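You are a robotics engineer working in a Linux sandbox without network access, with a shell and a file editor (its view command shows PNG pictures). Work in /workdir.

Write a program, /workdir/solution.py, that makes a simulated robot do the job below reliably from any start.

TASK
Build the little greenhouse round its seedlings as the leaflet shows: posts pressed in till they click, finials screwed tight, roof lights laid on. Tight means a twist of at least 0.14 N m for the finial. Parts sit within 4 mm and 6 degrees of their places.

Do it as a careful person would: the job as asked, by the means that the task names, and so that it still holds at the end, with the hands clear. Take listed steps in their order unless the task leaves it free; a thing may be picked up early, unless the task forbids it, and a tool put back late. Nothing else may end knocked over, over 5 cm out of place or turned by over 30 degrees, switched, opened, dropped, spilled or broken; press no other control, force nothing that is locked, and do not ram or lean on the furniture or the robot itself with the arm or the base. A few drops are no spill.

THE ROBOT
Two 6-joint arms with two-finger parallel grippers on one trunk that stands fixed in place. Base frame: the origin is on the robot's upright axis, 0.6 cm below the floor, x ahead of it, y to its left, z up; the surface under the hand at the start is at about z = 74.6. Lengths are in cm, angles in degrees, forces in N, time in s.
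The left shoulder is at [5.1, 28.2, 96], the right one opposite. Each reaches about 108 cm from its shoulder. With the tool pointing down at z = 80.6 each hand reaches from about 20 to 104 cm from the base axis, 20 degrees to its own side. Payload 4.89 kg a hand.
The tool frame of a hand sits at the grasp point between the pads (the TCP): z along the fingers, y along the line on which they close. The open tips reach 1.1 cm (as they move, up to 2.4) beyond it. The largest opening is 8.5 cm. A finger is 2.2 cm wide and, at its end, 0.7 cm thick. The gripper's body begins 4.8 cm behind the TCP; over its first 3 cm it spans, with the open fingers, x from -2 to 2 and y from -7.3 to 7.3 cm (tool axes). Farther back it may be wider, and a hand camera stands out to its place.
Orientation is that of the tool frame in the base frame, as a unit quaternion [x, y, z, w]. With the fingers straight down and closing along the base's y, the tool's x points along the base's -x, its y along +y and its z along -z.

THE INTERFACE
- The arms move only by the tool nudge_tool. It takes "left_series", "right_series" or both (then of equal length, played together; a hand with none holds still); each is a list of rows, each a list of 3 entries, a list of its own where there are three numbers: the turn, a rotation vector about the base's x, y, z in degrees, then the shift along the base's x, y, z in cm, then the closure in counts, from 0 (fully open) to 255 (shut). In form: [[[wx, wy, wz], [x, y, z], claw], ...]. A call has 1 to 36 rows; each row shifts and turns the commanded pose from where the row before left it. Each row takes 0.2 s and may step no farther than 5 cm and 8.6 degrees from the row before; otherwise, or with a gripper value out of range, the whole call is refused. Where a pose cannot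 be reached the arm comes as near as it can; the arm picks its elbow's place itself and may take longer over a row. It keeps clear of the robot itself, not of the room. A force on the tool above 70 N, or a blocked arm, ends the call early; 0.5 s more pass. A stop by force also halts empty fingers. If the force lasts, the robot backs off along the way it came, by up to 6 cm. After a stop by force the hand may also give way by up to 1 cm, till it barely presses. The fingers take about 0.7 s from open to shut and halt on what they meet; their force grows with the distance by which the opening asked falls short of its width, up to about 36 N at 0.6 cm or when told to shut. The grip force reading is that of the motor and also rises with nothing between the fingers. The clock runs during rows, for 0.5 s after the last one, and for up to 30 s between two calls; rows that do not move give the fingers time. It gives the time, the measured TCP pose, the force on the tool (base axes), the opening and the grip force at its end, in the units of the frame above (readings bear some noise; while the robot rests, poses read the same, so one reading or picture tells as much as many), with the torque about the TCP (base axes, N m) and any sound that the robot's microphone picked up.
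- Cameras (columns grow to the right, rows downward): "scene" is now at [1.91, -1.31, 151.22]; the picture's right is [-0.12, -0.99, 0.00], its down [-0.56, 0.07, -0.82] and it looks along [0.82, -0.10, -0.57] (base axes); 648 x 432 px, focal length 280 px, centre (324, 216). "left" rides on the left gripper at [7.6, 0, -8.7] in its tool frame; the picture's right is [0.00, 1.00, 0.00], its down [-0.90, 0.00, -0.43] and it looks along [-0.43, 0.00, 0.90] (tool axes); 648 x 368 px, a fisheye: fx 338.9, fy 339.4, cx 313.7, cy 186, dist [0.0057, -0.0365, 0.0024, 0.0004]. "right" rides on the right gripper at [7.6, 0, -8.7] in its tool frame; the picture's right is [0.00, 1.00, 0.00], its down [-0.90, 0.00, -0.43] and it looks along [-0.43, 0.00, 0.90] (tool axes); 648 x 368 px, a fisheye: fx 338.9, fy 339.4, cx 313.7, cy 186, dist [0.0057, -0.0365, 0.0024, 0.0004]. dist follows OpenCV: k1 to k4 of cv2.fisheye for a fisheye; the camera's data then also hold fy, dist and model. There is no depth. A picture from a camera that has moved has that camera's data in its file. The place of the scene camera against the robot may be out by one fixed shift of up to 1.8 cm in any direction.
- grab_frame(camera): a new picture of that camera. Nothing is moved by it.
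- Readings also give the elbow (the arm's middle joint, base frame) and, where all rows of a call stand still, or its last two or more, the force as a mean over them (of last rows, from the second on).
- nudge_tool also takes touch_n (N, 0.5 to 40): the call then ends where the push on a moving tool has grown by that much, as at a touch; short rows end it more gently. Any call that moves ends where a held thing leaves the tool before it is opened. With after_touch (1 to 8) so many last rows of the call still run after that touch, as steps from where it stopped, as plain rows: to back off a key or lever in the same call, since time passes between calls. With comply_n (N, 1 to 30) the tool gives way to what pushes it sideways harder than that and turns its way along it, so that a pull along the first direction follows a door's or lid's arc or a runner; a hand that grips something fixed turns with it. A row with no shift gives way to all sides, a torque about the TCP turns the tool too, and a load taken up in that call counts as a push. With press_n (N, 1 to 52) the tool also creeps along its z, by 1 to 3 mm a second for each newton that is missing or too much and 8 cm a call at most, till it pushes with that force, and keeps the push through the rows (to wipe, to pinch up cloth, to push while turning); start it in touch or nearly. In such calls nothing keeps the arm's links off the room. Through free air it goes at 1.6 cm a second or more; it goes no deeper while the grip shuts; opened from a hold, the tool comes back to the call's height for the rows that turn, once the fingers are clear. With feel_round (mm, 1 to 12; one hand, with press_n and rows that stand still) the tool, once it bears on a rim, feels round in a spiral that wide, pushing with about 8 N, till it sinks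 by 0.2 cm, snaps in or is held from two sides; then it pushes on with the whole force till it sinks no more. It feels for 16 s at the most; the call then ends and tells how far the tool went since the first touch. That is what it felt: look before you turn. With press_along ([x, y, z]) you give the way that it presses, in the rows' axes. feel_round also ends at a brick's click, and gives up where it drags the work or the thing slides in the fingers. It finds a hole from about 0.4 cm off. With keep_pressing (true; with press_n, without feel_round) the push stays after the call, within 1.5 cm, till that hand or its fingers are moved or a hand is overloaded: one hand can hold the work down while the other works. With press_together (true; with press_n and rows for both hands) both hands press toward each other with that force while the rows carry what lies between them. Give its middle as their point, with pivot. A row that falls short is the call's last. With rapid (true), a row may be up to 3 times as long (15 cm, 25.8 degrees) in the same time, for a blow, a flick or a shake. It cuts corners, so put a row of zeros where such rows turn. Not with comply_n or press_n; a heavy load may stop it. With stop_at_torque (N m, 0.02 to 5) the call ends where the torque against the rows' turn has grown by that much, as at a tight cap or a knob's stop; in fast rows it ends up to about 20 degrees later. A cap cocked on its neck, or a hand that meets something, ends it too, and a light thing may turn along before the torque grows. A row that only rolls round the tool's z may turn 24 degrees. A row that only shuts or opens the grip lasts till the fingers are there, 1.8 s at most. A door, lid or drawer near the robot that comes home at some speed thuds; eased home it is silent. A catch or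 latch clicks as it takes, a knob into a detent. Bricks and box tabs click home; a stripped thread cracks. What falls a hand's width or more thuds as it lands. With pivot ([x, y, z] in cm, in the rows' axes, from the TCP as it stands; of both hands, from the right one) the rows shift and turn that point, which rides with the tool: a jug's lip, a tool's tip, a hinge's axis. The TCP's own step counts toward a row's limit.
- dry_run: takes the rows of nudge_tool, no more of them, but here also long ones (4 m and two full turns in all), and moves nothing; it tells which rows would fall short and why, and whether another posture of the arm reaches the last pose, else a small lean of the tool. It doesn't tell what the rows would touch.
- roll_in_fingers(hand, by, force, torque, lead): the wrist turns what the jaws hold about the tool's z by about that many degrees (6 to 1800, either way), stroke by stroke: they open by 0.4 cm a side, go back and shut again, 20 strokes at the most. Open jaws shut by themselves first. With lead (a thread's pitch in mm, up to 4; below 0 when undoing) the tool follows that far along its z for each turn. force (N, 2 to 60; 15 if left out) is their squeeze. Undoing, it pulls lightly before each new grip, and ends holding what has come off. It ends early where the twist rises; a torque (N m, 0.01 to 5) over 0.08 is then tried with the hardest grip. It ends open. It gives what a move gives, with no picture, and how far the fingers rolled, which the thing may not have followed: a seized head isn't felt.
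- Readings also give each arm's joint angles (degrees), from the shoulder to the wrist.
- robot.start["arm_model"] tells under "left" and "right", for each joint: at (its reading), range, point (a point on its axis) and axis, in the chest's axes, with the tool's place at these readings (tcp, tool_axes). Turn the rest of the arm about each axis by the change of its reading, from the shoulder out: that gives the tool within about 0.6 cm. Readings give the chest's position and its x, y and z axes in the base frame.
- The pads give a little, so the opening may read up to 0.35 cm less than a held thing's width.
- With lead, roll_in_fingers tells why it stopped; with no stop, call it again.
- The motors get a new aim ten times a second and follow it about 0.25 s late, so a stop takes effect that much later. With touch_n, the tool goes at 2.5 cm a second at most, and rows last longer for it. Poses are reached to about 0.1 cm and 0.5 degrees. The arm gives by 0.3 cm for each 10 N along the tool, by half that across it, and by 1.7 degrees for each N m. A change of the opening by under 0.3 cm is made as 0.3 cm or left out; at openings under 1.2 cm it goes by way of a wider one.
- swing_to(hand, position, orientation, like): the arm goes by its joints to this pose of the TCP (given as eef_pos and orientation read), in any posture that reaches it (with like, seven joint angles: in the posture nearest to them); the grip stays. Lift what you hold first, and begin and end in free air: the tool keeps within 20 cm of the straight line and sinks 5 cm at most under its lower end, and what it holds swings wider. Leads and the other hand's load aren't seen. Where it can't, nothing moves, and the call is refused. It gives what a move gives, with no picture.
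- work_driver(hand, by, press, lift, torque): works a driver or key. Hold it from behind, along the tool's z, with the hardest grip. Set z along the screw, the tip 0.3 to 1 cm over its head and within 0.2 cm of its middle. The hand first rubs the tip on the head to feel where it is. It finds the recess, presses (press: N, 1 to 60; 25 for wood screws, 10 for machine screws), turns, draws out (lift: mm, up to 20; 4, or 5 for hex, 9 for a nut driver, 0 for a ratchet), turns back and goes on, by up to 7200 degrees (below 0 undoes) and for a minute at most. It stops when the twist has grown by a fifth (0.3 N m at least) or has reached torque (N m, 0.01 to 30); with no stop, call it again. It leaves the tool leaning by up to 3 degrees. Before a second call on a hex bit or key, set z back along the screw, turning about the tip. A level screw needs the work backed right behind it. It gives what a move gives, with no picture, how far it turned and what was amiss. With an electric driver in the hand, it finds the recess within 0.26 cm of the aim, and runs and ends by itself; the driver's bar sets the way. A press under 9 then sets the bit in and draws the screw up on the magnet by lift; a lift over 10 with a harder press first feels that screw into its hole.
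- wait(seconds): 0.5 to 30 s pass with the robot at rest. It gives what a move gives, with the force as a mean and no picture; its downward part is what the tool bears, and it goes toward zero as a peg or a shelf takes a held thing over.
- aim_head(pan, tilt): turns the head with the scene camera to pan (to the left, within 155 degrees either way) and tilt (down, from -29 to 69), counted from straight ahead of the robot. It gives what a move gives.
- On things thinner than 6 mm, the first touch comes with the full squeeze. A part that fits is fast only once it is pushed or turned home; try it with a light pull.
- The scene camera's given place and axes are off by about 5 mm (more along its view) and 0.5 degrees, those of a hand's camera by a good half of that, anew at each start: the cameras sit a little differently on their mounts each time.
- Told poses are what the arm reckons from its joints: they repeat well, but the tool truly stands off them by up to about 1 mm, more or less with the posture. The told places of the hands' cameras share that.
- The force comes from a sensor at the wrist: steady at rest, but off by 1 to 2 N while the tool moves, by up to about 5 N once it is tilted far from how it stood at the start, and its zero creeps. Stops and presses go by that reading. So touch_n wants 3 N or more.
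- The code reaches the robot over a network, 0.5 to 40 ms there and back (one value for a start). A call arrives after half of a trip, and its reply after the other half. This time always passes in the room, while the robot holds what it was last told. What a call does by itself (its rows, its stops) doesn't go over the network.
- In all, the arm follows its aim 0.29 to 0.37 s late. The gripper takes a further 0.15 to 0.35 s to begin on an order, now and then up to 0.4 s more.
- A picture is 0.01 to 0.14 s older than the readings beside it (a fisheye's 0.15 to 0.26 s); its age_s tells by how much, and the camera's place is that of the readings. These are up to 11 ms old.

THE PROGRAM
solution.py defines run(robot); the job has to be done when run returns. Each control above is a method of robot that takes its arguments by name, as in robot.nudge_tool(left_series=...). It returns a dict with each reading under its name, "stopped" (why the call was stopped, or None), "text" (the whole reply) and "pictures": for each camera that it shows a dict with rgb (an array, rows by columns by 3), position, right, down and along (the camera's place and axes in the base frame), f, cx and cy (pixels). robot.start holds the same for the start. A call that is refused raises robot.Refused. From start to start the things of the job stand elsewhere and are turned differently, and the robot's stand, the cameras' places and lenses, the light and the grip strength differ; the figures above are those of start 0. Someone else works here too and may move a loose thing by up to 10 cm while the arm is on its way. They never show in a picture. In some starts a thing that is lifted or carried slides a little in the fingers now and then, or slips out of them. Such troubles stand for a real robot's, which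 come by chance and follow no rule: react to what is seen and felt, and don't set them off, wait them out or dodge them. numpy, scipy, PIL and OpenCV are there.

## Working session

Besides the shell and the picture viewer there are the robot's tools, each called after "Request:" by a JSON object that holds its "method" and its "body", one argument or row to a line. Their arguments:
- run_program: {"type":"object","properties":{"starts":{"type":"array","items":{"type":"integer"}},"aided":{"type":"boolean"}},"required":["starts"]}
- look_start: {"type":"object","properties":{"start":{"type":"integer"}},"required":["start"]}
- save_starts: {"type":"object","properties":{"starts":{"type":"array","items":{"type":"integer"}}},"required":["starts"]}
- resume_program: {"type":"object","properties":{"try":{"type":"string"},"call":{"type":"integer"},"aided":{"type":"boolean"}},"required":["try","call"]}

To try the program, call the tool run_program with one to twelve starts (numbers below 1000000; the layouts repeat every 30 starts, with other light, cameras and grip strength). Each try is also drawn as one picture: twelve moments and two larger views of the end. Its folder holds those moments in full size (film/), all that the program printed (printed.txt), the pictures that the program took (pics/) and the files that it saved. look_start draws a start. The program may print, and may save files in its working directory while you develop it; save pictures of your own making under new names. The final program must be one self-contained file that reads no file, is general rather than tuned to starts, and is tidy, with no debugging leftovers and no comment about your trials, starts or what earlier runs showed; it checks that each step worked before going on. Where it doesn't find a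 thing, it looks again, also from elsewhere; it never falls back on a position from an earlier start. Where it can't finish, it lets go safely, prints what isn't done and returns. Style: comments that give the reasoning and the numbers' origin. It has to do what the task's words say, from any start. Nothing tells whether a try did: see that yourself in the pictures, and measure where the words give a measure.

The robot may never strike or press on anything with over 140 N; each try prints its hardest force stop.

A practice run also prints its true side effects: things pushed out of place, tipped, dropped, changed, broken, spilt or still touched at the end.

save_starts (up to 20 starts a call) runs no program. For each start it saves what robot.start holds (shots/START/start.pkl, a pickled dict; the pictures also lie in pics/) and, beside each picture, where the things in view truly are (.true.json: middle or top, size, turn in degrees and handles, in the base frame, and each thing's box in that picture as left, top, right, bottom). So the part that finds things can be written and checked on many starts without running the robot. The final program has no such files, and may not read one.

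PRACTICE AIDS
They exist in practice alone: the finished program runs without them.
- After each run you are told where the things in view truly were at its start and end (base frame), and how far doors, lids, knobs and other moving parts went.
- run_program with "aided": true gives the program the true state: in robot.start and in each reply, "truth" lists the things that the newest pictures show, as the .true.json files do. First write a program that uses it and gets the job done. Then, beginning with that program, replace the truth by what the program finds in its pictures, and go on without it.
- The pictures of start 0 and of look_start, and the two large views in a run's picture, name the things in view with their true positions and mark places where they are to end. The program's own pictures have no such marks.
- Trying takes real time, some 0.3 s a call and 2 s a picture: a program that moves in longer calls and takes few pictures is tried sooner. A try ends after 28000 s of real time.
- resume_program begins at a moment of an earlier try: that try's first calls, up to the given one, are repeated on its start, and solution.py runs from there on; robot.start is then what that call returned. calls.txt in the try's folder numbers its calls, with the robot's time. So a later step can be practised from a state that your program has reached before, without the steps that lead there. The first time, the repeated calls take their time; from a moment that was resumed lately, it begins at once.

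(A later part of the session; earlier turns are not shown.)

```bash
cd /workdir && sed -n 400,445p solution.py; echo ...; cat src/35_fallen.py; cat src/50_arm.py | grep -v '# dev$'
```

```text
        # The few points on a short edge may tell as much as the many on a long one.
        leverage = dot(slopes @ inv(slopes.T @ slopes + prior), slopes)
        leverage /= leverage.sum()
        rows, move, x[-1] = np.arange(len(places)), 0 * x, 0
        if reach > 4:
            # Neighbouring edges are easily mistaken, so first draw many poses and keep the best.
            for scale, blur in ((1, 4), (0.4, 3), (0.15, 2)):
                bell = np.exp(-0.5 * (np.arange(-3 * blur, 3 * blur + 1) / blur) ** 2)
                support = np.exp(ndimage.grey_dilation(np.log(strength + 1e-6), structure=np.log(bell)[None]))
                draws = move + scale * np.vstack([0 * x, random.normal(size=(600, len(x)))])
                columns = np.rint((draws @ slopes.T + reach) / Outline.STEP - 1).astype(int)
                score = support[rows, np.clip(columns, 0, support.shape[1] - 1)] @ leverage
                move = draws[np.argmax(score - 0.004 * dot(draws, draws))]
        for tolerance in np.repeat(tolerances, 2):
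            misses = places - (slopes @ move)[:, None]
            weights = strength * np.exp(-0.5 * (misses / tolerance) ** 2)
            best = weights.argmax(1)
            weight = weights[rows, best]
            information = slopes.T @ (slopes * weight[:, None]) + prior
            move = np.linalg.solve(information, slopes.T @ (weight * places[rows, best]) - x)
        x += move
    place(x[:-1] * spread)
    return leverage @ (weight > 0.15)


def refit(thing, views, things, spread, about=None):
    """Corrects the pose of a thing, with all that rides on it. `spread` holds three shifts and three
    turns, in the axes of the pose `about` (by default the base's, at the thing's origin)."""
    start = thing.T
    about = pose(start[:3, 3]) if about is None else about
    rest = inv(about) @ start

    def place(x):
        thing.T = about @ pose(x[:3], x[3:]) @ rest

    riders = [t for t in family(thing, things) if t is thing or t.kind != 'pot']     # pots sit loosely
    return align([(view, t) for view in views for t in riders], things, place, spread)



# ---------------------------------------------------------------- finding a part that has fallen

def skin(shape, count=150):
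    """Points spread evenly over a shape, their normals and their paints."""
    random, hits = np.random.default_rng(0), []
    for eye in shape.middle + 100 * unit(random.normal(size=(100, 3))):
...


# ---------------------------------------------------------------- finding a part that has fallen

def skin(shape, count=150):
    """Points spread evenly over a shape, their normals and their paints."""
    random, hits = np.random.default_rng(0), []
    for eye in shape.middle + 100 * unit(random.normal(size=(100, 3))):
        rays = unit(shape.middle + shape.radius * random.uniform(-1, 1, (100, 3)) - eye)
        depth, paint = shape.cast(eye, rays)
        hits += [[*(eye + d * ray), p] for ray, d, p in zip(rays, depth, paint) if d < np.inf]
    points, paints = np.hsplit(random.permutation(hits)[:count], [3])
    faces = abs(points @ shape.planes[:, :3].T + shape.planes[:, 3]).argmin(1)
    return points, shape.planes[faces, :3], paints[:, 0].astype(int)


def surprise(view, things):
    """For every second pixel: how far off the known things are, and how much better than they each paint
    would explain its colour, from -1 to 1."""
    pixels = np.moveaxis(np.mgrid[:view.rgb.shape[0]:2, :view.rgb.shape[1]:2][::-1], 0, -1)
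    depth, known = (a.reshape(pixels.shape[:2])
                    for a in cast([view.fingers, *things], view.T[:3, 3], view.rays(pixels.reshape(-1, 2))))
    misfits = 0.4
    for light in (1, 0.6, 0.35, 0.2):   # side faces are darker than tops
        shades = np.log(light * (np.exp(SHADES @ inv(MIX)) - BLACK) + BLACK) @ MIX
        misfit = norm(view.image[::2, ::2, None] - shades.astype(np.float32), axis=-1)
        misfits = np.minimum(misfits, misfit + 0.04 * (1 - light))
    gains = np.clip((np.take_along_axis(misfits, known[..., None], -1) - misfits) / 0.15, -1, 1)
    return depth, gains * (view.shows(pixels) & (known != PAINTS.index('other')))[..., None]


def tumbled_poses(scene, part, views, centre, span):
    """Poses in any attitude, within `span` of `centre`, in which a part would cover what nothing else explains."""
    points, normals, paints = skin(part.shape)
    points, corners = points - part.shape.middle, part.shape.corners - part.shape.middle
    surprises = [surprise(view, scene.others(part)) for view in views]
    random = np.random.default_rng(0)

    def score(middles, turns, lenience):
        R = turns.as_matrix()
        middles[:, 2] = np.maximum(middles[:, 2], scene.level - (R[:, 2] @ corners.T).min(1))
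        where, facing = middles[:, None] + points @ R.transpose(0, 2, 1), normals @ R.transpose(0, 2, 1)
        total = 0
        for view, (depth, gains) in zip(views, surprises):
            column, row = np.clip(np.rint(view.project(where) / 2), 0, np.array(depth.shape[::-1]) - 1).astype(int).T
            sight = view.T[:3, 3] - where
            area = np.maximum(dot(facing, unit(sight)), 0) * (norm(sight, axis=-1) < depth[row.T, column.T])
            total += (area * np.maximum(gains[row.T, column.T, paints], lenience - 1)).mean(1)
        return 4 * total / len(views)       # on average a quarter of a surface faces the eye

    # Many blind throws first; the best of them then climb to the pose that suits them best.
    count = int(10 * span[0] * span[1]) + 2000
    middles = np.column_stack([centre[:2] + span * random.uniform(-1, 1, (count, 2)),
                               scene.level + random.exponential(2, count)])
    quaternions = random.normal(size=(count, 4))
    quaternions[::3, :2] = 0        # it may well have landed upright
    turns = Rotation.from_quat(quaternions)
    best = np.argsort(-score(middles, turns, 1))[:40]
    for reach in np.geomspace(1, 0.04, 40):
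        picks = np.repeat(best, 16)
        jolts = reach * random.normal(size=(len(picks), 6)) * (np.arange(len(picks)) % 16 / 15)[:, None]
        middles = middles[picks] + 1.5 * jolts[:, :3]
        turns = Rotation.from_rotvec(2 / part.shape.radius * jolts[:, 3:]) * turns[picks]
        scores = score(middles, turns, reach ** 2)
        best = 16 * np.arange(len(best)) + scores.reshape(-1, 16).argmax(1)
    return [(scores[i], pose(middles[i], turns[i].as_rotvec(degrees=True)) @ pose(-part.shape.middle))
            for i in sorted(best, key=lambda i: -scores[i])]


# ---------------------------------------------------------------- the arms

SIDES = {'left': 1, 'right': -1}
FULL_STRETCH = 80.8         # upper arm and forearm together are 81.7 long
DOWN = pose(turn=(0, 180, 0))


def arm_base(side):
    return np.array([6, 42 * side, 96])


def parked(side):
    """Where a hand waits while the other one works."""
    return upright(38, 32 * side, 106) @ DOWN


def posture(side, T):
    """For tool poses: the distance from shoulder to wrist, the last joint's angle, and the three wrist
    joints' places. The link lengths are those of the robot's arm model."""
    x, z = T[..., :3, 0], T[..., :3, 2]
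    third = T[..., :3, 3] - 24.2 * z
    dx, dy = np.moveaxis((third - arm_base(side))[..., :2], -1, 0)
    swing = np.arctan2(dy, dx) + side * np.arcsin(np.minimum(1, 13.4 / np.hypot(dx, dy)))
    aside = np.stack([-np.sin(swing), np.cos(swing), 0 * swing], -1)
    back = unit(np.cross(aside, z))
    second = third + 10 * back
    first = second + 13.4 * side * aside
    roll = np.degrees(np.arctan2(dot(np.cross(back, x), z), dot(back, x)))
    return norm(first - arm_base(side), axis=-1), roll, np.stack([first, second, third], -2)


def off_other_hand(side, wrist):
    """The gap between these wrist joints and the other hand, as it waits; their axes touch at 13 cm."""
    return norm(wrist[..., :2] - parked(-side)[:2, 3], axis=-1).min(-1) - 13


def raised(T, height):
    return upright(z=height) @ T


def within_reach(side, T):
    """The pose, drawn toward the shoulder if the arm is too short for it."""
    step = upright(*0.2 * unit((arm_base(side) - T[:3, 3])[:2]))
    for _ in range(300):
        if posture(side, T)[0] <= FULL_STRETCH:
            break
        T = step @ T
    return T


def between(side, start, end, step):
    """Poses along a straight line, no more than a row apart; the last joint keeps off its stop."""
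    rolls = posture(side, start)[1], posture(side, end)[1]
    count = max(1, int(np.ceil(norm(end[:3, 3] - start[:3, 3]) / step)), int(abs(rolls[1] - rolls[0]) / 9))
    while True:
        way = [start]
        for share in np.arange(1, count + 1) / count:
            T = start + share * (end - start)
            z = T[:3, 2] = unit(T[:3, 2])
            wrist = posture(side, T)[2]
            x = apply(pose(turn=z * np.interp(share, (0, 1), rolls)), unit(wrist[1] - wrist[2]))
            T[:3, :2] = np.column_stack([x, np.cross(z, x)])
            way.append(T)
        if all(norm(turn_of(b @ inv(a))) < 8.4 for a, b in zip(way, way[1:])):
            return way[1:]
        count += 1


def gripper_points(shut, opened):
    """Points on the fingers, between two openings, and half a cm outside the rest of the hand."""
    tip, y = tip_reach(shut), opened / 2
    fingers = [(x, b, z) for x in (-1.1, -0.4, 0.4, 1.1) for b, z in (
        (y, tip), (y + 0.8, tip), (y + 1.4, tip - 0.7), (y + 1.5, tip - 2.2))]
    links = [(x, b, z) for x in (-2.2, -0.8, 0.8, 2.2) for b, z in (
        (y + 0.8, tip - 3.7), (y + 2, tip - 3.6), (y + 3.4, tip - 3.8), (y / 2 + 5, -4), (7.2, -6.5))]
    body = [(4.3 * np.cos(a), 4.3 * np.sin(a), z) for a in np.arange(16) * np.pi / 8 for z in (-7.5, -12, -17)]
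    # The camera's underside is covered closely, or a post's top could pass between its points.
    camera = [*itertools.product((-6.5, -5.6, -4.8, *np.linspace(4.9, 10.3, 7)), np.linspace(-2.8, 2.8, 7), [-7.4]),
              *itertools.product((-6.5, 10.3), np.linspace(-2.8, 2.8, 7), (-10, -12.5))]
    return np.array([(x, i * b, z) for x, b, z in fingers + links for i in BOTH] + body + camera)


def room_round(things, side, T, points):
    """The least gap between the things and these points of the hand, the wrist or the forearm."""
    stretch, _, wrist = posture(side, T)
    elbow = (arm_base(side) + wrist[0]) / 2 + (0, 0, np.sqrt(max(0, FULL_STRETCH ** 2 - stretch ** 2)) / 2)
    spine = np.linspace([elbow, *wrist[:2]], wrist, 9).reshape(-1, 3)
    # The links are 3.9 cm in radius, and their caps stand out further.
    return min(gaps(things, apply(T, points)).min(), gaps(things, spine, 9.0).min() - 5.5, off_other_hand(side, wrist))


class Trouble(Exception):
    """A step has not worked."""


class GivenUp(Exception):
    """A step has failed too often."""


class Hand:
    def __init__(self, robot, name):
        self.robot, self.name, self.side = robot, name, SIDES[name]
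        self.mount = np.eye(4)      # the camera's true pose against its told one,
        self.tint = None            # and its colour cast
        self.closure, self.sounds = 0, ''
        self.load = None            # what the fingers hold,
        self.grip = None            # its pose in them when last known,
        self.origin = None          # and the pose and parent that it was lifted from
        self.note(robot.start)

    def note(self, reply):
        turn = Rotation.from_quat(reply[self.name + '_orientation']).as_rotvec(degrees=True)
        self.T = pose(reply[self.name + '_eef_pos'], turn)
        self.width = reply[self.name + '_width']
        self.sounds += str(reply.get('heard', ''))

    def order(self, control, **arguments):
        try:
            reply = getattr(self.robot, control)(**arguments)
        except self.robot.Refused as refusal:
            raise Trouble(f'the robot refuses: {refusal}') from None
        self.note(reply)
        return reply

    @property
    def empty(self):
        return self.width < 0.2     # half the thinnest part

    def play(self, way, **options):
        """Runs through the poses, a row each; returns why it stopped early, if so. The rows start from
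        the measured pose, so every move also makes good what the one before missed."""
        rows = [[turn_of(b @ inv(a)).tolist(), (b - a)[:3, 3].tolist(), self.closure]
                for a, b in zip([self.T, *way], way)]
        for first in range(0, len(rows), 36):
            stopped = self.order('nudge_tool', **{self.name + '_series': rows[first:first + 36]}, **options)['stopped']
            if self.load and (self.empty or 'left the tool' in str(stopped)):
                raise Trouble(f'the {self.load.kind} has slipped out')
            if stopped:
                return stopped

    def move(self, *stations, step=3.5, **care):
        """A move through free air, with a last row to come to rest in."""
        way = [T for a, b in zip([self.T, *stations], stations) for T in between(self.side, a, b, step)]
        stopped = self.play(way + way[-1:], **care)
        if stopped or norm((self.T - way[-1])[:3, 3]) > 3:
            raise Trouble(stopped or 'the arm falls short')

    def feel(self, goal, step=0.15, force=4):
        """A slow move that ends at a touch; says whether it touched."""
        stopped = self.play(between(self.side, self.T, goal, step), touch_n=force)
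        if 'blocked' in str(stopped):
            raise Trouble(stopped)
        return bool(stopped)

    def feel_in(self, depth):
        """Feels round for the hole beside which the held part stands, and lowers it in."""
        self.play([self.T] * 2, press_n=8, feel_round=3, press_along=[0, 0, -1])
        self.move(raised(self.T, 0.5))      # takes off the 8 N that the arm has given way to
        self.feel(raised(self.T, -depth - 0.8), 0.2, 6)

    def settle(self, goal, points=((0, 0, 0),), within=0.06):
        """Corrects until these points, in the tool's frame, are where the goal has them."""
        for _ in range(4):
            if norm((apply(goal, points) - apply(self.T, points)) * (1, 1, 0.4), axis=1).max() < within:
                break
            self.play(between(self.side, self.T, goal, 2))

    def ask_for(self, width):
        """Sets the opening that the fingers take up during the next move."""
        self.closure = int(np.clip(round(255 * (1 - width / 8.5)), 0, 255))

    def open_to(self, width):
        self.ask_for(width)
        self.play([self.T])

    def look(self):
        return View(self.robot.grab_frame(camera=self.name)['pictures'][self.name], self)
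```

```bash
cd /workdir && cat src/60_plan.py | grep -v '# dev$'
```

```text
# ---------------------------------------------------------------- planning

class Grasp:
    """The tool's pose against a part, the part's width there, and whether it can be fitted when so held."""

    def __init__(self, T, width, tilt, builds):
        self.T, self.width, self.tilt, self.builds = T, width, tilt, builds


def pinches(low, bite, spots, tilts=(0, 10, 20, 30), rest=np.eye(4), builds=True):
    """Grasps from above, for a part that has the pose `rest` on the table.

    low:   the height that the finger tips go down to.
    bite:  how far above the tips it is pinched.
    spots: where it can be pinched: x, y, the side that the camera is on, and its width there.
    tilts: how far the hand may lean toward that side.
    """
    grasps = []
    for (x, y, yaw, width), tilt in itertools.product(spots, tilts):
        T, tip = upright(x, y, 0, yaw + 180) @ pose(turn=(0, -tilt, 0)) @ DOWN, tip_reach(width)
        # As the hand leans, a shallow pinch moves toward the pads' lower corner.
        T[:2, 3] -= T[:2, :3] @ (max(0, 1.1 - bite) * np.clip(tilt / 30, -1, 1), 0, tip - bite)
        T[2, 3] = low + abs(T[2, :3]) @ (1.1, 0, tip)
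        grasps.append(Grasp(inv(rest) @ T, width, tilt, builds))
    return grasps


class Handling:
    """How a kind of part is held.

    folds: how many turns about its upright leave it looking the same.
    entry: how far it slides down into its place.
    """

    def __init__(self, folds, entry, grasps):
        self.entry, self.grasps, self.rests = entry, grasps, []
        self.turns = np.array([upright(yaw=360 * k / folds) for k in range(folds)])

    def lying(self, rest, lows, width, builds, along=(0,)):
        """Adds how it lies when toppled, top toward -x. The hand leans that way to take it, and the
        other way to stand it up; held otherwise, it can only be laid down elsewhere."""
        self.rests = [upright(yaw=yaw) @ rest for yaw in range(0, 360, 45)]
        self.grasps += pinches(lows[0], 0.55, [(0, 0, 0, width)], (-40, -50), rest, builds)
        for low, x in itertools.product(lows, along):
            self.grasps += pinches(low, 0.55, [(x, 0, yaw, width) for yaw in (0, 180)], (0, 20, 40), rest, False)
        return self


# Long parts are pinched off their middle, so that the camera, 7.7 cm to the side, sees one end go in.
FAR = (0, 10, 20, 30, 40, 50)           # leaning brings the wrist nearer
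ENDWAYS = (0, -10, -18, -25, 10)        # leaning further the other way would hide that end
HANDLING = {
    'plinth': Handling(2, 0, pinches(1.5, 0.5, [(6, 0, yaw, 2) for yaw in (0, 180)] + [
        (9.6, y, yaw, 3.6) for y in (-2.8, 2.8) for yaw in (90, 270)], (0, 10, 20))),
    'pot': Handling(24, 1.2, pinches(2.2, 1.2, [(0, 0, 0, 4.22)], FAR)).lying(
        pose((3.45, 0, 1.47), (0, -79, 0)), (1.4, 2.55), 4.22, True),     # 2.55 clears the plinth
    'post': Handling(4, 1.2, pinches(7, 1.5, [(0, 0, 0, 1.8)])).lying(
        pose((8, 0, 0.9), (0, -90, 0)), (0.3, 1.15), 1.8, True, (-1.4, 0.8, 3, 5.2, 7.4)),
    'long pane': Handling(2, 10, pinches(7, 1.5, [(5.75, 0, 0, 0.4)], ENDWAYS)),
    'short pane': Handling(2, 10, pinches(7, 1.5, [(2.25, 0, 0, 0.4)], ENDWAYS)),
    'gable': Handling(2, 0.8, pinches(1.4, 1.4, [(1.5, 0, 0, 1.8)])
                      + pinches(1.95, 1.2, [(1.5, 0, 0, 1.8)])).lying(      # 1.95 clears the post rack
        pose((6.35, 0, 0.9), (0, -90, 0)) @ upright(yaw=90), (0.2,), 0.6, False),     # by its stud
    'beam': Handling(2, 1.9, pinches(0.15, 0.4, [(3.2, 0, 0, 2.4)]) + pinches(
        0.3, 0.4, [(x, 0, 0, 2.4) for x in (-10, -6.5, -3.2, 0, 6.5, 10)], (0, 20), builds=False)),
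    # A finial is screwed about the tool's axis, so that has to be its own.
    'finial': Handling(24, 0.9, pinches(0.15, 0.45, [(0, 0, 0, 2.2)], FAR[:1])
                       + pinches(0.15, 0.45, [(0, 0, 0, 2.2)], FAR[1:], builds=False)).lying(
        pose((0.67, 0, 1.61), (0, -123, 0)), (0.3, 0.75), 2.2, False),     # 0.75 clears the plinth's foot
    'roof light': Handling(2, 1.2, pinches(1.38, 0.65, [(0, 0, yaw, 1.47) for yaw in range(0, 180, 30)], FAR)),
    # Not a part, but the spot on one where the tips of the shut fingers are set to drag it.
    'spot': Handling(24, 0, pinches(0.2, 0, [(0, 0, 0, 0)], FAR)),
}
# So near the table the hand can't turn a finial all the way up, but let go at 30 degrees it rights itself.
HANDLING['finial'].rests += [upright(yaw=yaw) @ pose((0, 0, 1), (0, -30, 0)) for yaw in range(0, 360, 45)]
SLOPE = pose((0, 4.38, EAVES + 2.86), (-30, 0, 0)) @ upright(z=-0.6)
# The leaflet's steps: the kind of part, and its places on the plinth.
STEPS = {
    'pot': [upright(x, y, DECK - 1.2) for x, y in SEATS],
    'post': [upright(x, y, DECK) for x, y in SOCKETS],
    'long pane': [upright(0, 6.3 * i, DECK) for i in BOTH],
    'short pane': [upright(9.8 * i, 0, DECK, 90) for i in BOTH],
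    'gable': [upright(9.8 * i, 0, EAVES, 90) for i in BOTH],
    'beam': [upright(0, 0, RIDGE)],
    'finial': [upright(9.8 * i, 0, RIDGE + 1) for i in BOTH],
    'roof light': [SLOPE, upright(yaw=180) @ SLOPE],
}
APPROACH = 4.5      # from this far above a grasp the open fingers are clear of any part


def elbow_room(scene, side, wrist):
    """The gap between these wrist joints and the other hand, or the wall at the table's right end."""
    return np.minimum(off_other_hand(side, wrist) - 4, apply(inv(scene.table.T), wrist)[..., 1].min(-1) - 6)


def dipped(kind, shift, rise):
    """A pane shifted along its length, with its hind corner raised."""
    half = SHAPES[kind].corners[:, 0].max()
    return pose((half + shift, 0, 0), (0, np.degrees(rise / (2 * half)), 0)) @ upright(-half)


def efforts(scene, kind, poses, building=False, spare=0.2):
    """How awkward it is to hold a part at each of these poses, by pose, arm, grasp and turn of the
    part; inf where the arm is too short, or would meet the wall or the other hand."""
    handling = HANDLING[kind]
    poses = np.asarray(poses)[:, None] @ handling.turns
    result = np.full((len(poses), 2, len(handling.grasps), len(handling.turns)), np.inf, np.float32)
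    for g, grasp in enumerate(handling.grasps):
        if building and not grasp.builds:
            continue
        T = raised(poses @ grasp.T, max(APPROACH, handling.entry + 2) if building else APPROACH)
        tilt = np.degrees(np.arccos(np.clip(-T[..., 2, 2], -1, 1)))
        for a, side in enumerate(SIDES.values()):
            stretch, roll, wrist = posture(side, T)
            if building and 'pane' in kind:     # it goes in askew, and may have pivoted in the fingers
                askew = raised(poses @ dipped(kind, 0, 1.2) @ grasp.T, handling.entry + 0.3)
                stretch = np.maximum(stretch, posture(side, askew)[0])
            cost = (tilt / 25) ** 2 + abs(grasp.tilt) / 40 + abs(roll) / 300 + 1.5 * ramp(stretch, 76, 80) ** 2
            cost += not grasp.builds
            cost[(stretch > FULL_STRETCH - spare) | (abs(roll) > 160) | (tilt > 51)
                 | (elbow_room(scene, side, wrist) < 0)] = np.inf
            result[:, a, g] = cost
    return result


def crowding(things, side, place, grasp, slack):
    """The cost of having little room round the hand; inf if it would touch."""
    table, *rest = things
    T, points = place @ grasp.T, gripper_points(grasp.width, grasp.width and grasp.width + 2 * slack)
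    gap = room_round(rest, side, T, points)
    return np.inf if gap < 0.12 or room_round([table], side, T, points) < 0.1 else 3 * ramp(gap, 1.2, 0) ** 2


def cheapest(costs, extra, most=400):
    """The index with the least cost + extra(index), and that sum. Extras are dear, so few are asked for."""
    best = None, np.inf
    for flat in np.argsort(costs, axis=None)[:most]:
        index = np.unravel_index(flat, np.shape(costs))
        if costs[index] >= best[1]:
            break
        best = min(best, (index, costs[index] + extra(*index)), key=lambda b: b[1])
    return best


def best_turn(scene, part, T, costs, a, g, slack=0.7):
    """Which turn of a part at T suits arm a and grasp g best, given the efforts, and at what cost."""
    handling, things, side = HANDLING[part.kind], scene.others(part), list(SIDES.values())[a]
    return cheapest(costs[a, g], lambda t: crowding(things, side, T @ handling.turns[t], handling.grasps[g], slack))


class Carry:
    """The best arm and grasp to bring a part from one pose to another; cost is inf if there is none.
    A slide keeps the part's ends as they are, where a carry may swap them."""

    def __init__(self, scene, part, start, end, building=False, slide=False, busy=None):
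        handling = HANDLING[part.kind]
        costs = [efforts(scene, part.kind, [start])[0], efforts(scene, part.kind, [end], building)[0]]
        if slide:
            costs = [sum(costs) / 2] * 2
        chosen = {}

        def extra(a, g):
            take = best_turn(scene, part, start, costs[0], a, g)
            put = take if slide else best_turn(scene, part, end, costs[1], a, g, 0.5)
            chosen[a, g] = take[0], put[0]
            return take[1] + put[1] - least[a, g]

        least = costs[0].min(-1) + costs[1].min(-1)
        # Changing arms takes time, and what has been tried already may fail in the same way again.
        dislike = [[0.7 * (name != busy) + part.tried.count((a, g)) for g in range(len(handling.grasps))]
                   for a, name in enumerate(SIDES)]
        self.choice, self.cost = cheapest(least + dislike, extra)
        if self.choice:
            self.arm, self.grasp = list(SIDES)[self.choice[0]], handling.grasps[self.choice[1]]
            self.take_turn, self.put_turn = (handling.turns[t] for t in chosen[self.choice])


def footprint(scene, things, move=np.eye(4)):
    """Points round the things, just above the table, after this move."""
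    points = np.vstack([apply(move @ t.T, t.shape.rim) for t in things])
    points[:, 2] = scene.level + 0.1
    return points


def in_the_way(scene, thing, goal):
    """What a thing would meet if it slid to the goal, or leave without room for the fingers, and the
    points that it sweeps."""
    start, turn = thing.T, yaw_of(inv(thing.T) @ goal)
    moves = [pose(share * (goal - start)[:3, 3]) @ start @ upright(yaw=share * turn) @ inv(start)
             for share in np.linspace(0, 1, 9)]
    swept = [footprint(scene, family(thing, scene.things), move) for move in moves]
    met = []
    for other in scene.others(thing, scene.table):
        before, least, after = (sideways_gap(other, points) for points in (swept[0], np.vstack(swept), swept[-1]))
        loose = other.kind in STEPS and not other.parent
        # The emptied post rack may stand too close to the pane rack, and may then be nudged a little.
        margin = -1.5 if other.kind == 'post rack' and thing.kind == 'pane rack' else 1
        if least < min(margin, before - 0.05) or loose and after < min(3.2, before - 0.05):
            met.append(other)
    return met, np.vstack(swept)


def sideways_gap(thing, points):
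    """The least distance, seen from above, between a thing and the points."""
    hull = ConvexHull(apply(thing.T, thing.shape.corners)[:, :2], qhull_options='QJ').equations
    return (points[:, :2] @ hull[:, :2].T + hull[:, 2]).max(1).min()


def in_its_turn(scene, kind, site):
    """The scene as it will be when the last part of this kind is fitted to the plinth at that site."""
    kinds = list(STEPS)[:list(STEPS).index(kind) + 1]
    future = scene.without(*[t for t in scene.things if t.kind in kinds[:-1]])
    future.things += [Thing(fitted, site @ place) for fitted in kinds for place in STEPS[fitted]]
    return future


def spare_place(scene, part, site, places, avoid):
    """A free place on the table, off the points to avoid, that a part can be brought to and from
    which it can go on to one of these places on the plinth at that site."""
    handling, racked = HANDLING[part.kind], part.kind in RACKED
    standing = [upright(yaw=yaw) for yaw in range(0, 360 // len(handling.turns), 30)]
    spots = np.array([scene.table.T @ upright(x, y) @ rest for x in np.arange(4, 42, 2) for y in np.arange(10, 116, 2)
                      for rest in standing * (not racked) + handling.rests * bool(racked or part.toppled)])
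    if not len(spots):
        return None
    others = scene.others(part, scene.table)

    def room(T):
        stand_in = Thing(part.kind, T)
        foot = footprint(scene, [stand_in])
        near = [t for t in others if norm((t.middle - stand_in.middle)[:2]) < t.shape.radius + part.shape.radius + 4]
        gap = min([sideways_gap(stand_in, avoid)] + [sideways_gap(t, foot) for t in near])
        return np.inf if gap < 2.5 else 2 * ramp(gap, 5, 2.5)

    spots = spots[[scene.on_table(apply(T, part.shape.corners), 2.5).all() and norm((T - part.T)[:2, 3]) > 1
                   for T in spots]]
    turned = efforts(scene, part.kind, spots)
    there = turned.min(-1)
    here = efforts(scene, part.kind, [part.T])[0]
    now = np.reshape([best_turn(scene, part, part.T, here, a, g)[1] for a, g in np.ndindex(there[0].shape)], (2, -1))
    later = efforts(scene, part.kind, site @ np.array(places), building=True).min((0, -1))
    if part.toppled and not racked:     # it may have to be stood up on the table before it can go on
        later = np.minimum(later, [20 if grasp.tilt <= -40 else np.inf for grasp in handling.grasps])
    costs = (now + there).min((1, 2)) + (there + later).min((1, 2))
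    legs = (now, scene), (later, in_its_turn(scene, part.kind, site))

    def extra(i):
        cost = room(spots[i]) - costs[i]
        for other_end, then in legs:
            if cost < np.inf:
                cost += cheapest(other_end + there[i], lambda a, g: best_turn(
                    then, part, spots[i], turned[i], a, g)[1] - there[i, a, g])[1]
        return cost

    index, _ = cheapest(costs + norm(spots[:, :2, 3] - part.T[:2, 3], axis=1) / 30, extra, 4000)
    return index and spots[index]


def first_to_move(scene, part):
    """The part itself, unless a loose neighbour leaves no room to take it."""
    foot = footprint(scene, [part])
    near = [t for t in scene.others(part) if t.kind in STEPS and not t.parent and sideways_gap(t, foot) < 5]
    near.sort(key=lambda t: sideways_gap(t, foot))
    if Carry(scene.without(*near), part, part.T, part.T).cost == np.inf:
        return part
    return next((t for t in [part, *near] if Carry(scene, t, t.T, t.T).cost < np.inf), part)


def drag_for(scene, part):
    """The arm, and its first and last pose, to drag a lying part by its top to where it can be taken."""
    rest, above = scene.without(part), part.middle + (0, 0, 20)
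    top = upright(*above[:2], above[2] - min(20, *cast([part], above, np.array([[0, 0, -1]]))[0]))
    along = unit(part.T[:3, 2] * (1, 1, 0))
    ways = np.array([apply(upright(yaw=yaw), far * along) for yaw in range(0, 360, 15) for far in (4, 7, 10, 13)])

    def extra(i):
        feet = np.vstack([footprint(scene, [part], pose(shift)) for shift in np.linspace(0, ways[i], 7)])
        squeeze = max(0, 0.3 - min(sideways_gap(t, feet) for t in rest.things[1:]))
        if squeeze >= 1.5 or not scene.on_table(feet, 2).all():
            return np.inf
        end = pose(ways[i]) @ part.T
        return 10 * squeeze + Carry(scene, part, end, end).cost

    index, _ = cheapest(norm(ways, axis=1) / 3, extra)
    carry = index and Carry(rest, Thing('spot', top, shape=part.shape), top, pose(ways[index]) @ top, slide=True)
    if carry and carry.choice:
        start = top @ carry.take_turn @ carry.grasp.T
        return carry.arm, start, pose(ways[index]) @ start


def bed_down(scene, part):
    """A part that is measured as nearly standing or lying on the table does so exactly."""
    handling, corners = HANDLING[part.kind], part.shape.corners
    if part.kind == 'post' and part.toppled:    # its outline hardly tells its roll, but it rests on a face
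        part.T = part.T @ upright(yaw=np.degrees(np.arctan2(part.T[2, 1], part.T[2, 0])))
    rests = [upright(z=-corners[:, 2].min()), *handling.rests[:1]]
    rest = max((T @ turn for T in rests for turn in handling.turns), key=lambda T: T[2, :3] @ part.T[2, :3])
    turn = Rotation.align_vectors([(0, 0, 1)], [part.T[:3, :3] @ rest[2, :3]])[0].as_rotvec(degrees=True)
    T = pose((*part.middle[:2], scene.level + apply(rest, part.shape.middle)[2]), turn) @ pose(-part.middle) @ part.T
    if norm(apply(T - part.T, corners), axis=1).mean() < 0.65:
        part.T = T


def tell_ends(scene, part, views):
    """Outlines tell neither the ends of a lying post apart, nor a lying finial from a standing one.
    The post's pale tenon does, and so does the finial's dark bore."""
    def light(T, points, facing=(1, 0, 0)):
        weights = [max(0.01, unit(apply(inv(T), view.T[:3, 3])) @ facing) ** 2 for view in views]
        return np.average([np.median(view.colours(apply(T, points))[:, 0]) for view in views], weights=weights)

    if part.kind == 'post' and part.toppled:
        tenon, beside = (list(itertools.product([0.6], (-y, y), (-0.5, -0.9))) for y in (0.4, 0.9))
        swapped = part.T @ pose((0, 0, 10), (180, 0, 0))
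        part.T = max(part.T, swapped, key=lambda T: light(T, tenon) - light(T, beside) / 2)
    if part.kind == 'finial':
        knurl = apply(part.T, (0, 0, 0.8))
        poses = [upright(*knurl[:2], scene.level, yaw) @ HANDLING['finial'].rests[0] for yaw in range(0, 360, 5)]
        bores = [light(T, [(0, 0, 0)], (0, 0, -1)) for T in poses]
        if min(bores) < 3.85:       # brass doesn't get darker than 4.1, even in shade
            part.T = poses[np.argmin(bores)]
            scene.follow(part, views, (0.15, 0.15, 0, 0, 0, 8), pose(knurl))


def pivoted(pane, view, pads):
    """The pose of a held pane that may have pivoted between the pads. Seen edge-on it is a pale stripe,
    which ends at its lower corner; an outline would be caught by the bright pin on the post behind."""
    angles, corner = np.arange(-15, 15, 0.1), (pane.shape.corners[:, 0].max(), 0, 0)
    poses = [pads @ pose(turn=(0, angle, 0)) @ inv(pads) @ pane.T for angle in angles]
    pixels = view.project(np.array([apply(T, corner) for T in poses]))
    pale = ndimage.map_coordinates(likeness(view, 'paper')[..., 0], pixels.T[::-1], order=1)
    end = max(0, np.argmax(np.cumsum(pale - 0.5)) - 2)      # blur lengthens the stripe by half a pixel
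    hidden = apply(inv(poses[end]), view.T[:3, 3])[0] < corner[0] + 0.7      # by the upper corner
    return pane.T if hidden and angles[end] > 0 else poses[end]


def shifts(T, xs, ys, yaws):
    """Poses round this one, and the cost of moving a thing so far."""
    grid = np.array(list(itertools.product(xs, ys, yaws)))
    poses = np.array([upright(x, y) @ T @ upright(yaw=yaw) for x, y, yaw in grid])
    return poses, norm(grid[:, :2], axis=1) / 3 + abs(grid[:, 2]) / 20 + 2 * grid.any(1)


def best_shift(scene, thing, handle, poses, costs, serves=lambda: True):
    """The best of these poses that a thing can be slid to by its handle, once loose parts are cleared."""
    def extra(i):
        start, cost = thing.T, 0
        if not np.allclose(poses[i], start):
            met, swept = in_the_way(scene, thing, poses[i])
            if not scene.on_table(swept, 1.5).all() or any(t.parent or t.kind not in STEPS for t in met):
                return np.inf
            cost = 4 * len(met) + 6 * max(0, 1 - sideways_gap(scene.all('post rack')[0], swept))
            cost += Carry(scene, handle, handle.T, poses[i] @ inv(start) @ handle.T, slide=True).cost / 3
        thing.T = poses[i]
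        good = cost < np.inf and serves()
        thing.T = start
        return cost if good else np.inf

    index, _ = cheapest(costs, extra, 3000)
    return index and poses[index]


def building_site(scene, plinth):
    """Where the plinth has to stand for the arms to reach every place on it, with a little to spare."""
    sites, costs = shifts(plinth.T, range(-26, 4, 2), range(-10, 26, 2), range(-75, 91, 15))
    for kind, places in STEPS.items():
        parts = [t.T for t in scene.all(kind)]
        take = efforts(scene, kind, parts, spare=0.8).min(-1)
        if kind == 'long pane':
            if not np.isfinite(take).any((1, 2)).all():
                # Their rack will be turned toward the left arm, and sweeps a circle as it goes.
                rack = inv(sites) @ scene.all('pane rack')[0].T[:, 3]
                costs = costs + 8 * (norm(np.maximum(abs(rack[:, :2]) - (11.8, 8.3), 0), axis=1) < 12.8)
            take = np.array([[0], [200]])
        elif kind in ('post', 'short pane'):
            take = np.minimum(take, 200).mean(0)
        else:
            take = np.minimum(take, 4).mean(0)  # these can be stood on the table to change hands
        for place in places[:1] if kind == 'pot' else places:
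            put = efforts(scene, kind, sites @ place, building=True, spare=1.1).min(-1)
            costs = costs + (take + put).min((1, 2)) / 2
    return best_shift(scene, plinth, plinth, sites, costs)


def rack_site(scene, handle, home, panes, places, last):
    """Where the pane rack has to be slid, by the pane that serves as its handle, for one of the panes to
    get to the first of the places. Before the last pane leaves it, it has to be back about at `home`."""
    rack, kind = handle.parent, panes[0].kind
    sites, costs = shifts(home, range(-8, 5), (-6, -4, -2, -1, 0, 1, 2), range(-80, 81, 10))
    sites, costs = np.array([rack.T, *sites]), np.array([-1, *costs])
    off = inv(home) @ sites
    # The 5 cm and 30 degrees that it may end out of place, less what a slide may miss by.
    costs[(norm(off[:, :2, 3], axis=1) > 3.2) | (off[:, 0, 0] < np.cos(np.radians(21)))] += np.inf if last else 3
    takes = [efforts(scene, kind, sites @ pane.local, spare=1.1).min(-1) for pane in panes]
    for take, pane in zip(takes, panes):
        take[0] = efforts(scene, kind, [pane.T]).min(-1)    # where it stands, nothing needs to be spared
    puts = efforts(scene, kind, places, building=True).min(-1)
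    jobs = np.array([[(take + put).min((1, 2)) for take in takes] for put in puts])
    costs += np.where(jobs[0].min(0) < np.inf, np.minimum(jobs, 25).mean((0, 1)), np.inf)
    return best_shift(scene, rack, handle, sites, costs, lambda: any(
        Carry(scene, pane, pane.T, places[0], building=True).cost < np.inf for pane in panes))
```

```bash
cd /workdir && cat src/70_job.py | grep -v '# dev$' | sed -n 1,340p
```

```text
# ---------------------------------------------------------------- the job

KIT = ['beam', 'pane rack', 'post rack'] + 2 * ['gable'] + 2 * ['roof light'] + 5 * ['pot'] + 2 * ['finial']


class Builder:
    def __init__(self, robot):
        self.scene = Scene()
        self.hands = {name: Hand(robot, name) for name in SIDES}
        self.busy, self.house = 'left', None
        self.lost = None    # a thing that has to be found again before the work goes on
        self.homes = {}     # where things stood before they were slid
        self.outlooks = itertools.cycle(((0, 0), (6, -12), (-6, 12)))
        self.to_do = {kind: list(places) for kind, places in STEPS.items()}

    # ---- getting about

    def travel(self, hand, goal, **care):
        """Goes up, across and down, as low as leaves 2 cm round the hand and its load."""
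        points = gripper_points(hand.width, max(hand.width, 8.5 * (1 - hand.closure / 255)))
        if hand.load:
            points = np.vstack([points, apply(hand.load.local, hand.load.shape.rim)])
        things, start, goal = self.scene.others(hand), hand.T, within_reach(hand.side, goal)
        best = -np.inf, None
        for rise, back in sorted(itertools.product(range(0, 27, 3), (0, 8, 16)), key=sum):
            top = min(start[2, 3], goal[2, 3]) + rise
            ends = [within_reach(hand.side, raised(T, max(0, top - T[2, 3]))) for T in (start, goal)]
            way = [ends[0], *[upright(-back) @ T for T in ends if back], ends[1]]
            least = min(room_round(things, hand.side, T, points)
                        for a, b in zip(way, way[1:]) for T in between(hand.side, a, b, 2))
            best = max(best, (least, way), key=lambda b: b[0])
            if least > 2:
                break
        if best[0] < 0.1:
            raise Trouble('there is no free way')
        hand.move(*best[1], goal, **care)

    def park(self, hand):
        self.travel(hand, parked(hand.side))

    def use(self, name):
        """The hand of that name, with the other one out of its way."""
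        if self.busy != name:
            self.park(self.hands['left' if name == 'right' else 'right'])
            self.busy = name
        return self.hands[name]

    def look_at(self, target, distance, name):
        """A picture from above, or at a slant where the arm is too short for that."""
        hand = self.use(name)
        for tilt in range(0, 41, 5):
            # The part of the picture that the fingers leave free is centred 14 degrees off the tool's axis.
            T = pose(target, (0, -tilt, 0)) @ DOWN @ pose((0.24 * distance - 7.7, 0, 8.6 - 0.97 * distance))
            while elbow_room(self.scene, hand.side, posture(hand.side, T)[2]) < 2 and abs(T[1, 3]) > 1:
                T = upright(y=-np.sign(T[1, 3])) @ T
            if posture(hand.side, T)[0] < 79:
                break
        while room_round(self.scene.things[1:], hand.side, T, gripper_points(8.5, 8.5)) < 2:
            T = raised(T, 1)
        hand.closure = 0
        self.travel(hand, T)
        return hand.look()

    # ---- finding the things

    def look_all_over(self):
        """Pictures of the whole table, each time from somewhat other places."""
        rounds = {'right': ((14, 26), (42, 26), (40, 58), (16, 58)), 'left': ((14, 98), (38, 98), (38, 66), (16, 66))}
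        corner = self.scene.table.T @ upright(*next(self.outlooks))
        return [self.look_at(apply(corner, (x, y, 0)), 44, name) for name in rounds for x, y in rounds[name]]

    def survey(self):
        """Finds the table from over its front edge, then everything on it."""
        scene = self.scene = Scene()
        views, self.busy = [], 'left'
        for x, y in ((60, 22), (52, 28), (70, 20)):
            for hand in self.hands.values():
                hand.move(raised(hand.T, max(0, 104 - hand.T[2, 3])), upright(x, y * hand.side, 110) @ DOWN)
                views.append(hand.look())
            if scene.find_table(views, 74):     # give or take the 1 cm by which the robot's stand varies
                break
        else:
            raise Trouble('the table is not seen')
        views += self.look_all_over()
        self.house = scene.find_plinth(views)
        if not self.house:
            raise Trouble('the plinth is not seen')
        scene.find_bystanders(views)
        missing = [kind for kind in KIT if not scene.add(kind, views)]
        if missing:
            views += self.look_all_over()
        for kind in missing:
            if not scene.add(kind, views):
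                raise Trouble(f'a {kind} is not seen')
        scene.calibrate(views)

    def play_of(self, thing):
        """How far off a thing is likely to be. What doesn't stand on the table top may also lean."""
        lean = 0.6 * bool(thing.parent or thing.T[2, 3] > self.scene.level + 0.4)
        return np.array([0.15, 0.15, 0, lean, lean, 0.75])

    def track(self, thing, views):
        if not self.scene.follow(thing, views, self.play_of(thing)):
            self.lost = thing
            raise Trouble(f'the {thing.kind} is not where it was')

    def look_round(self, thing, distance):
        centre = self.scene.area(thing, 1)[0]
        name = 'left' if centre[1] > 0 else 'right'
        return [self.look_at(centre + (x * distance, y, 0), distance, name)
                for x, y in ((0, 0), (-0.2, 12), (0.15, -12))]

    def search(self, thing, views):
        """Looks for a thing near where it was, then all over the table; a closer look has to bear out the find."""
        scene, before = self.scene, thing.T
        for within in (18, None):
            for seek in (scene.seek, scene.seek_fallen)[:1 + (thing.kind in STEPS)]:
                close = seek(thing, views, within) and self.look_round(thing, 24 + thing.shape.radius)
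                if close and seek(thing, close, 3):
                    if thing.kind in STEPS:
                        bed_down(scene, thing)
                        tell_ends(scene, thing, close)
                    return True
                thing.T = before
            views = within and self.look_all_over()

    def find_again(self, thing):
        """Looks from three sides at where a thing was, and measures all that stands there."""
        scene, views = self.scene, self.look_round(thing, 44)
        near = [t for t in scene.others(thing) if norm((t.middle - thing.middle)[:2]) < 18
                and t.kind in HANDLING and t.parent is not self.house]

        def gone(t):
            lean = 2 * self.play_of(t)[3]
            seen = scene.follow(t, views, (0.15, 0.15, 0 if t.parent else 0.1 * lean, lean, lean, 1))
            if t.kind in STEPS and not t.parent:
                bed_down(scene, t)
            return not seen

        # From this far off, a toppled finial looks like a standing one.
        missing, rack = [t for t in [*near, thing] if gone(t) or t is thing and t.kind == 'finial'], thing.parent
        for other in missing:
            if other is not thing and not other.parent:
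                scene.seek(other, views, 12)    # it may only be hidden, and will be looked for in its turn
        if thing not in missing:
            return
        if rack and set(family(rack, scene.things)[1:]) <= set(missing) and self.search(rack, views):
            if scene.follow(thing, [self.hands[self.busy].look()], self.play_of(thing)):
                return
        thing.attach(None)
        if not self.search(thing, views):
            thing.attach(rack)
            raise Trouble(f'a {thing.kind} is not seen')

    # ---- handling

    def grasp(self, part, carry):
        """Shuts the fingers on a part, and returns the hand."""
        hand, grasp, width = self.use(carry.arm), carry.take_turn @ carry.grasp.T, carry.grasp.width
        before = part.T @ grasp
        way_out = unit((0, 0, 1) - before[2, 1] * before[:3, 1])     # upward between the pads
        part.tried.append(carry.choice)
        hand.ask_for(width + 1.4)
        self.travel(hand, pose(8 * way_out) @ before)
        # The part may be moved while the hand is on its way, so it looks again just before going in.
        for _ in range(2):
            self.track(part, [hand.look()])
            goal = part.T @ grasp
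            if norm((goal - before)[:3, 3]) > 0.8:
                raise Trouble(f'the {part.kind} has moved')
            hand.move(within_reach(hand.side, pose(APPROACH * way_out) @ goal))
        self.lost = part
        if not hand.feel(goal, 0.4):
            hand.settle(goal, within=0.08)
        if norm((hand.T - goal)[:3, 3]) > 0.5:
            hand.move(pose(4 * way_out) @ hand.T)
            raise Trouble(f'the arm meets something on its way to the {part.kind}')
        hand.open_to(0)
        if abs(hand.width - width) > min(0.35, width / 2):      # the pads give by up to 0.35
            self.let_go(hand)
            raise Trouble(f'the fingers have missed the {part.kind}')
        self.lost = None
        return hand

    def pick_up(self, part, carry):
        hand = self.grasp(part, carry)
        start, rack = hand.origin = part.T @ carry.take_turn, part.parent
        # The pads centre the part between them and square it with their faces.
        off = inv(hand.T) @ start @ carry.grasp.T
        part.parent, hand.load = hand, part
        part.local = hand.grip = pose(off[:3, 3] * (1, 0, 1), turn_of(off) * (0, 1, 0)) @ inv(carry.grasp.T)
        # A part that leans in its rack is straightened, or it would jam there and take the rack along.
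        straight = hand.T
        if part.kind in RACKED and not part.toppled:
            straight = upright(*part.T[:3, 3], yaw_of(part.T)) @ inv(part.local)
        # A pane that sits wrong in the house has to be drawn out of its grooves.
        lift = APPROACH if rack else max(APPROACH, HANDLING[part.kind].entry + 1)
        hand.move(straight, within_reach(hand.side, raised(straight, lift)), step=1.5)
        return hand

    def let_go(self, hand, parent=None):
        if hand.load:
            hand.load.attach(parent)
        hand.load = hand.origin = None
        if hand.closure == 255:
            hand.open_to(hand.width + 1)
        hand.move(within_reach(hand.side, raised(hand.T, APPROACH)), step=1.5)

    def put_down(self, hand, spot, parent=None, **care):
        part = hand.load
        goal = spot @ inv(part.local)
        self.travel(hand, raised(goal, 3), **care)
        hand.settle(within_reach(hand.side, raised(goal, 2.5)), within=0.1)
        hand.feel(raised(goal, 0.5), 0.5) or hand.feel(raised(goal, -0.5))
        if parent and (hand.T - goal)[2, 3] > 0.6:
            hand.feel_in(2)
        self.let_go(hand, parent)
        part.T = spot

    def recover(self):
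        """After a step that failed: frees the hand, and finds what has got lost."""
        hand = self.hands[self.busy]
        part, origin = hand.load, hand.origin
        if part:
            hand.order('wait', seconds=0.5)     # by now emptied fingers have shut
            if hand.empty or not origin:
                self.lost = part
                self.let_go(hand)
                if origin and norm((part.T - origin[0])[:2, 3]) < 2:
                    part.parent, part.T = origin[1], origin[0]
                elif origin:    # till it is found it counts as under the table, where it hides nothing
                    part.T = upright(*part.T[:2, 3], self.scene.level - 20)
            else:       # slowly, since it may hang askew, or something may hang on it
                self.put_down(hand, *origin, touch_n=15)
        if self.lost:
            self.find_again(self.lost)
            self.lost = None

    def persist(self, step, *args):
        """Does a step, clearing up and starting afresh whenever it fails."""
        for tries_left in reversed(range(8)):
            try:
                self.recover()
                return step(*args)
            except Trouble as trouble:
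                print(f'{trouble}; {"trying again" if tries_left else "giving up"}')
                if not tries_left:
                    raise GivenUp(trouble) from None

    # ---- making room and bringing things within reach

    def drag(self, part):
        """Draws a fallen part out of a spot where the fingers don't fit beside it."""
        self.lost = part
        plan = part.toppled and drag_for(self.scene, part)
        if not plan:
            raise Trouble(f'the {part.kind} cannot be brought within reach')
        arm, start, end = plan
        hand = self.use(arm)
        hand.ask_for(0)
        self.travel(hand, raised(start, 3))
        hand.settle(raised(start, 1.5), within=0.1)
        hand.feel(raised(start, -0.8))
        hand.play(between(hand.side, hand.T, end @ inv(start) @ hand.T, 0.3), press_n=4, press_along=[0, 0, -1])
        hand.move(raised(hand.T, APPROACH), step=1.5)

    def set_aside(self, part, site, places, avoid):
        """Puts a part where it is out of the way, and easier to take next time."""
        spot, fallen = spare_place(self.scene, part, site, places, avoid), part.toppled
        if spot is None:
            self.drag(part)
        else:
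            carry = Carry(self.scene, part, part.T, spot, busy=self.busy)
            self.put_down(self.pick_up(part, carry), spot @ carry.put_turn)
            if not part.toppled:
                self.scene.stand(part)
        if fallen:      # it may have rolled, or fallen over again
            self.lost = part
            self.recover()

    def slide(self, thing, handle, site):
        """Slides the plinth or the pane rack over the table, after clearing its way."""
        if site is None:
            raise Trouble(f'there is no room to move the {thing.kind}')
        if np.allclose(site, thing.T):
            return
        met, swept = in_the_way(self.scene, thing, site)
        for part in met:
            self.persist(self.set_aside, part, site if thing is self.house else self.house.T, STEPS[part.kind], swept)
        carry = Carry(self.scene, handle, handle.T, site @ inv(thing.T) @ handle.T, slide=True, busy=self.busy)
        if carry.cost == np.inf:
            raise Trouble(f'there is no room to take hold of the {thing.kind}')
        hand = self.grasp(handle, carry)
        self.homes.setdefault(thing, thing.T)
        thing.attach(hand)
        hand.load = thing
        blocked = hand.feel(site @ inv(thing.local), 0.5, 15)
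        self.let_go(hand)
        self.scene.stand(thing)
        self.find_again(thing)
        if blocked or norm((thing.T - site)[:3, 3]) > 1.2 or abs(yaw_of(inv(site) @ thing.T)) > 6:
            raise Trouble(f'the {thing.kind} does not slide')

    def place_plinth(self):
        self.slide(self.house, self.house, building_site(self.scene, self.house))

    def clear_site(self):
        """Sets aside, while there is room to take them, the parts that the frame would stand in the way of."""
        site, ground = self.house.T, footprint(self.scene, [self.house])
        for part in [t for t in self.scene.things if t.kind in STEPS and not t.parent]:
            now, later = (Carry(scene, part, part.T, part.T).cost
                          for scene in (self.scene, in_its_turn(self.scene, part.kind, site)))
            if later > now + 3:
                with contextlib.suppress(GivenUp):      # it may yet be got at when its turn comes
                    self.persist(self.set_aside, part, site, STEPS[part.kind], ground)

    def place_rack(self, kind, places):
        """Brings the next pane within reach. A short pane is the rack's handle, since those stay in it longest."""
        spare = self.stock('short pane')
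        racked = [pane for pane in spare if pane.parent]
        if not racked or not all(pane.parent for pane in self.stock(kind)):
            return
        handle = min(racked, key=lambda pane: pane.local[1, 3])
        rack = handle.parent
        home = self.homes.get(rack, rack.T)
        site = rack_site(self.scene, handle, home, self.stock(kind), self.house.T @ places, len(spare) == 1)
        self.slide(rack, handle, site)

    # ---- building

    def stock(self, kind):
        return [t for t in self.scene.all(kind) if t.parent is not self.house]

    def measure(self, hand, gauged=False):
        """One picture shows both the house and the held part, so the camera's errors drop out. Says
        whether the part is still about where the fingers took it."""
        view, part, here = hand.look(), hand.load, hand.T
        part.local = hand.grip
        # A part can only pivot between the pads and slide along them, which its weight makes it do downward.
```

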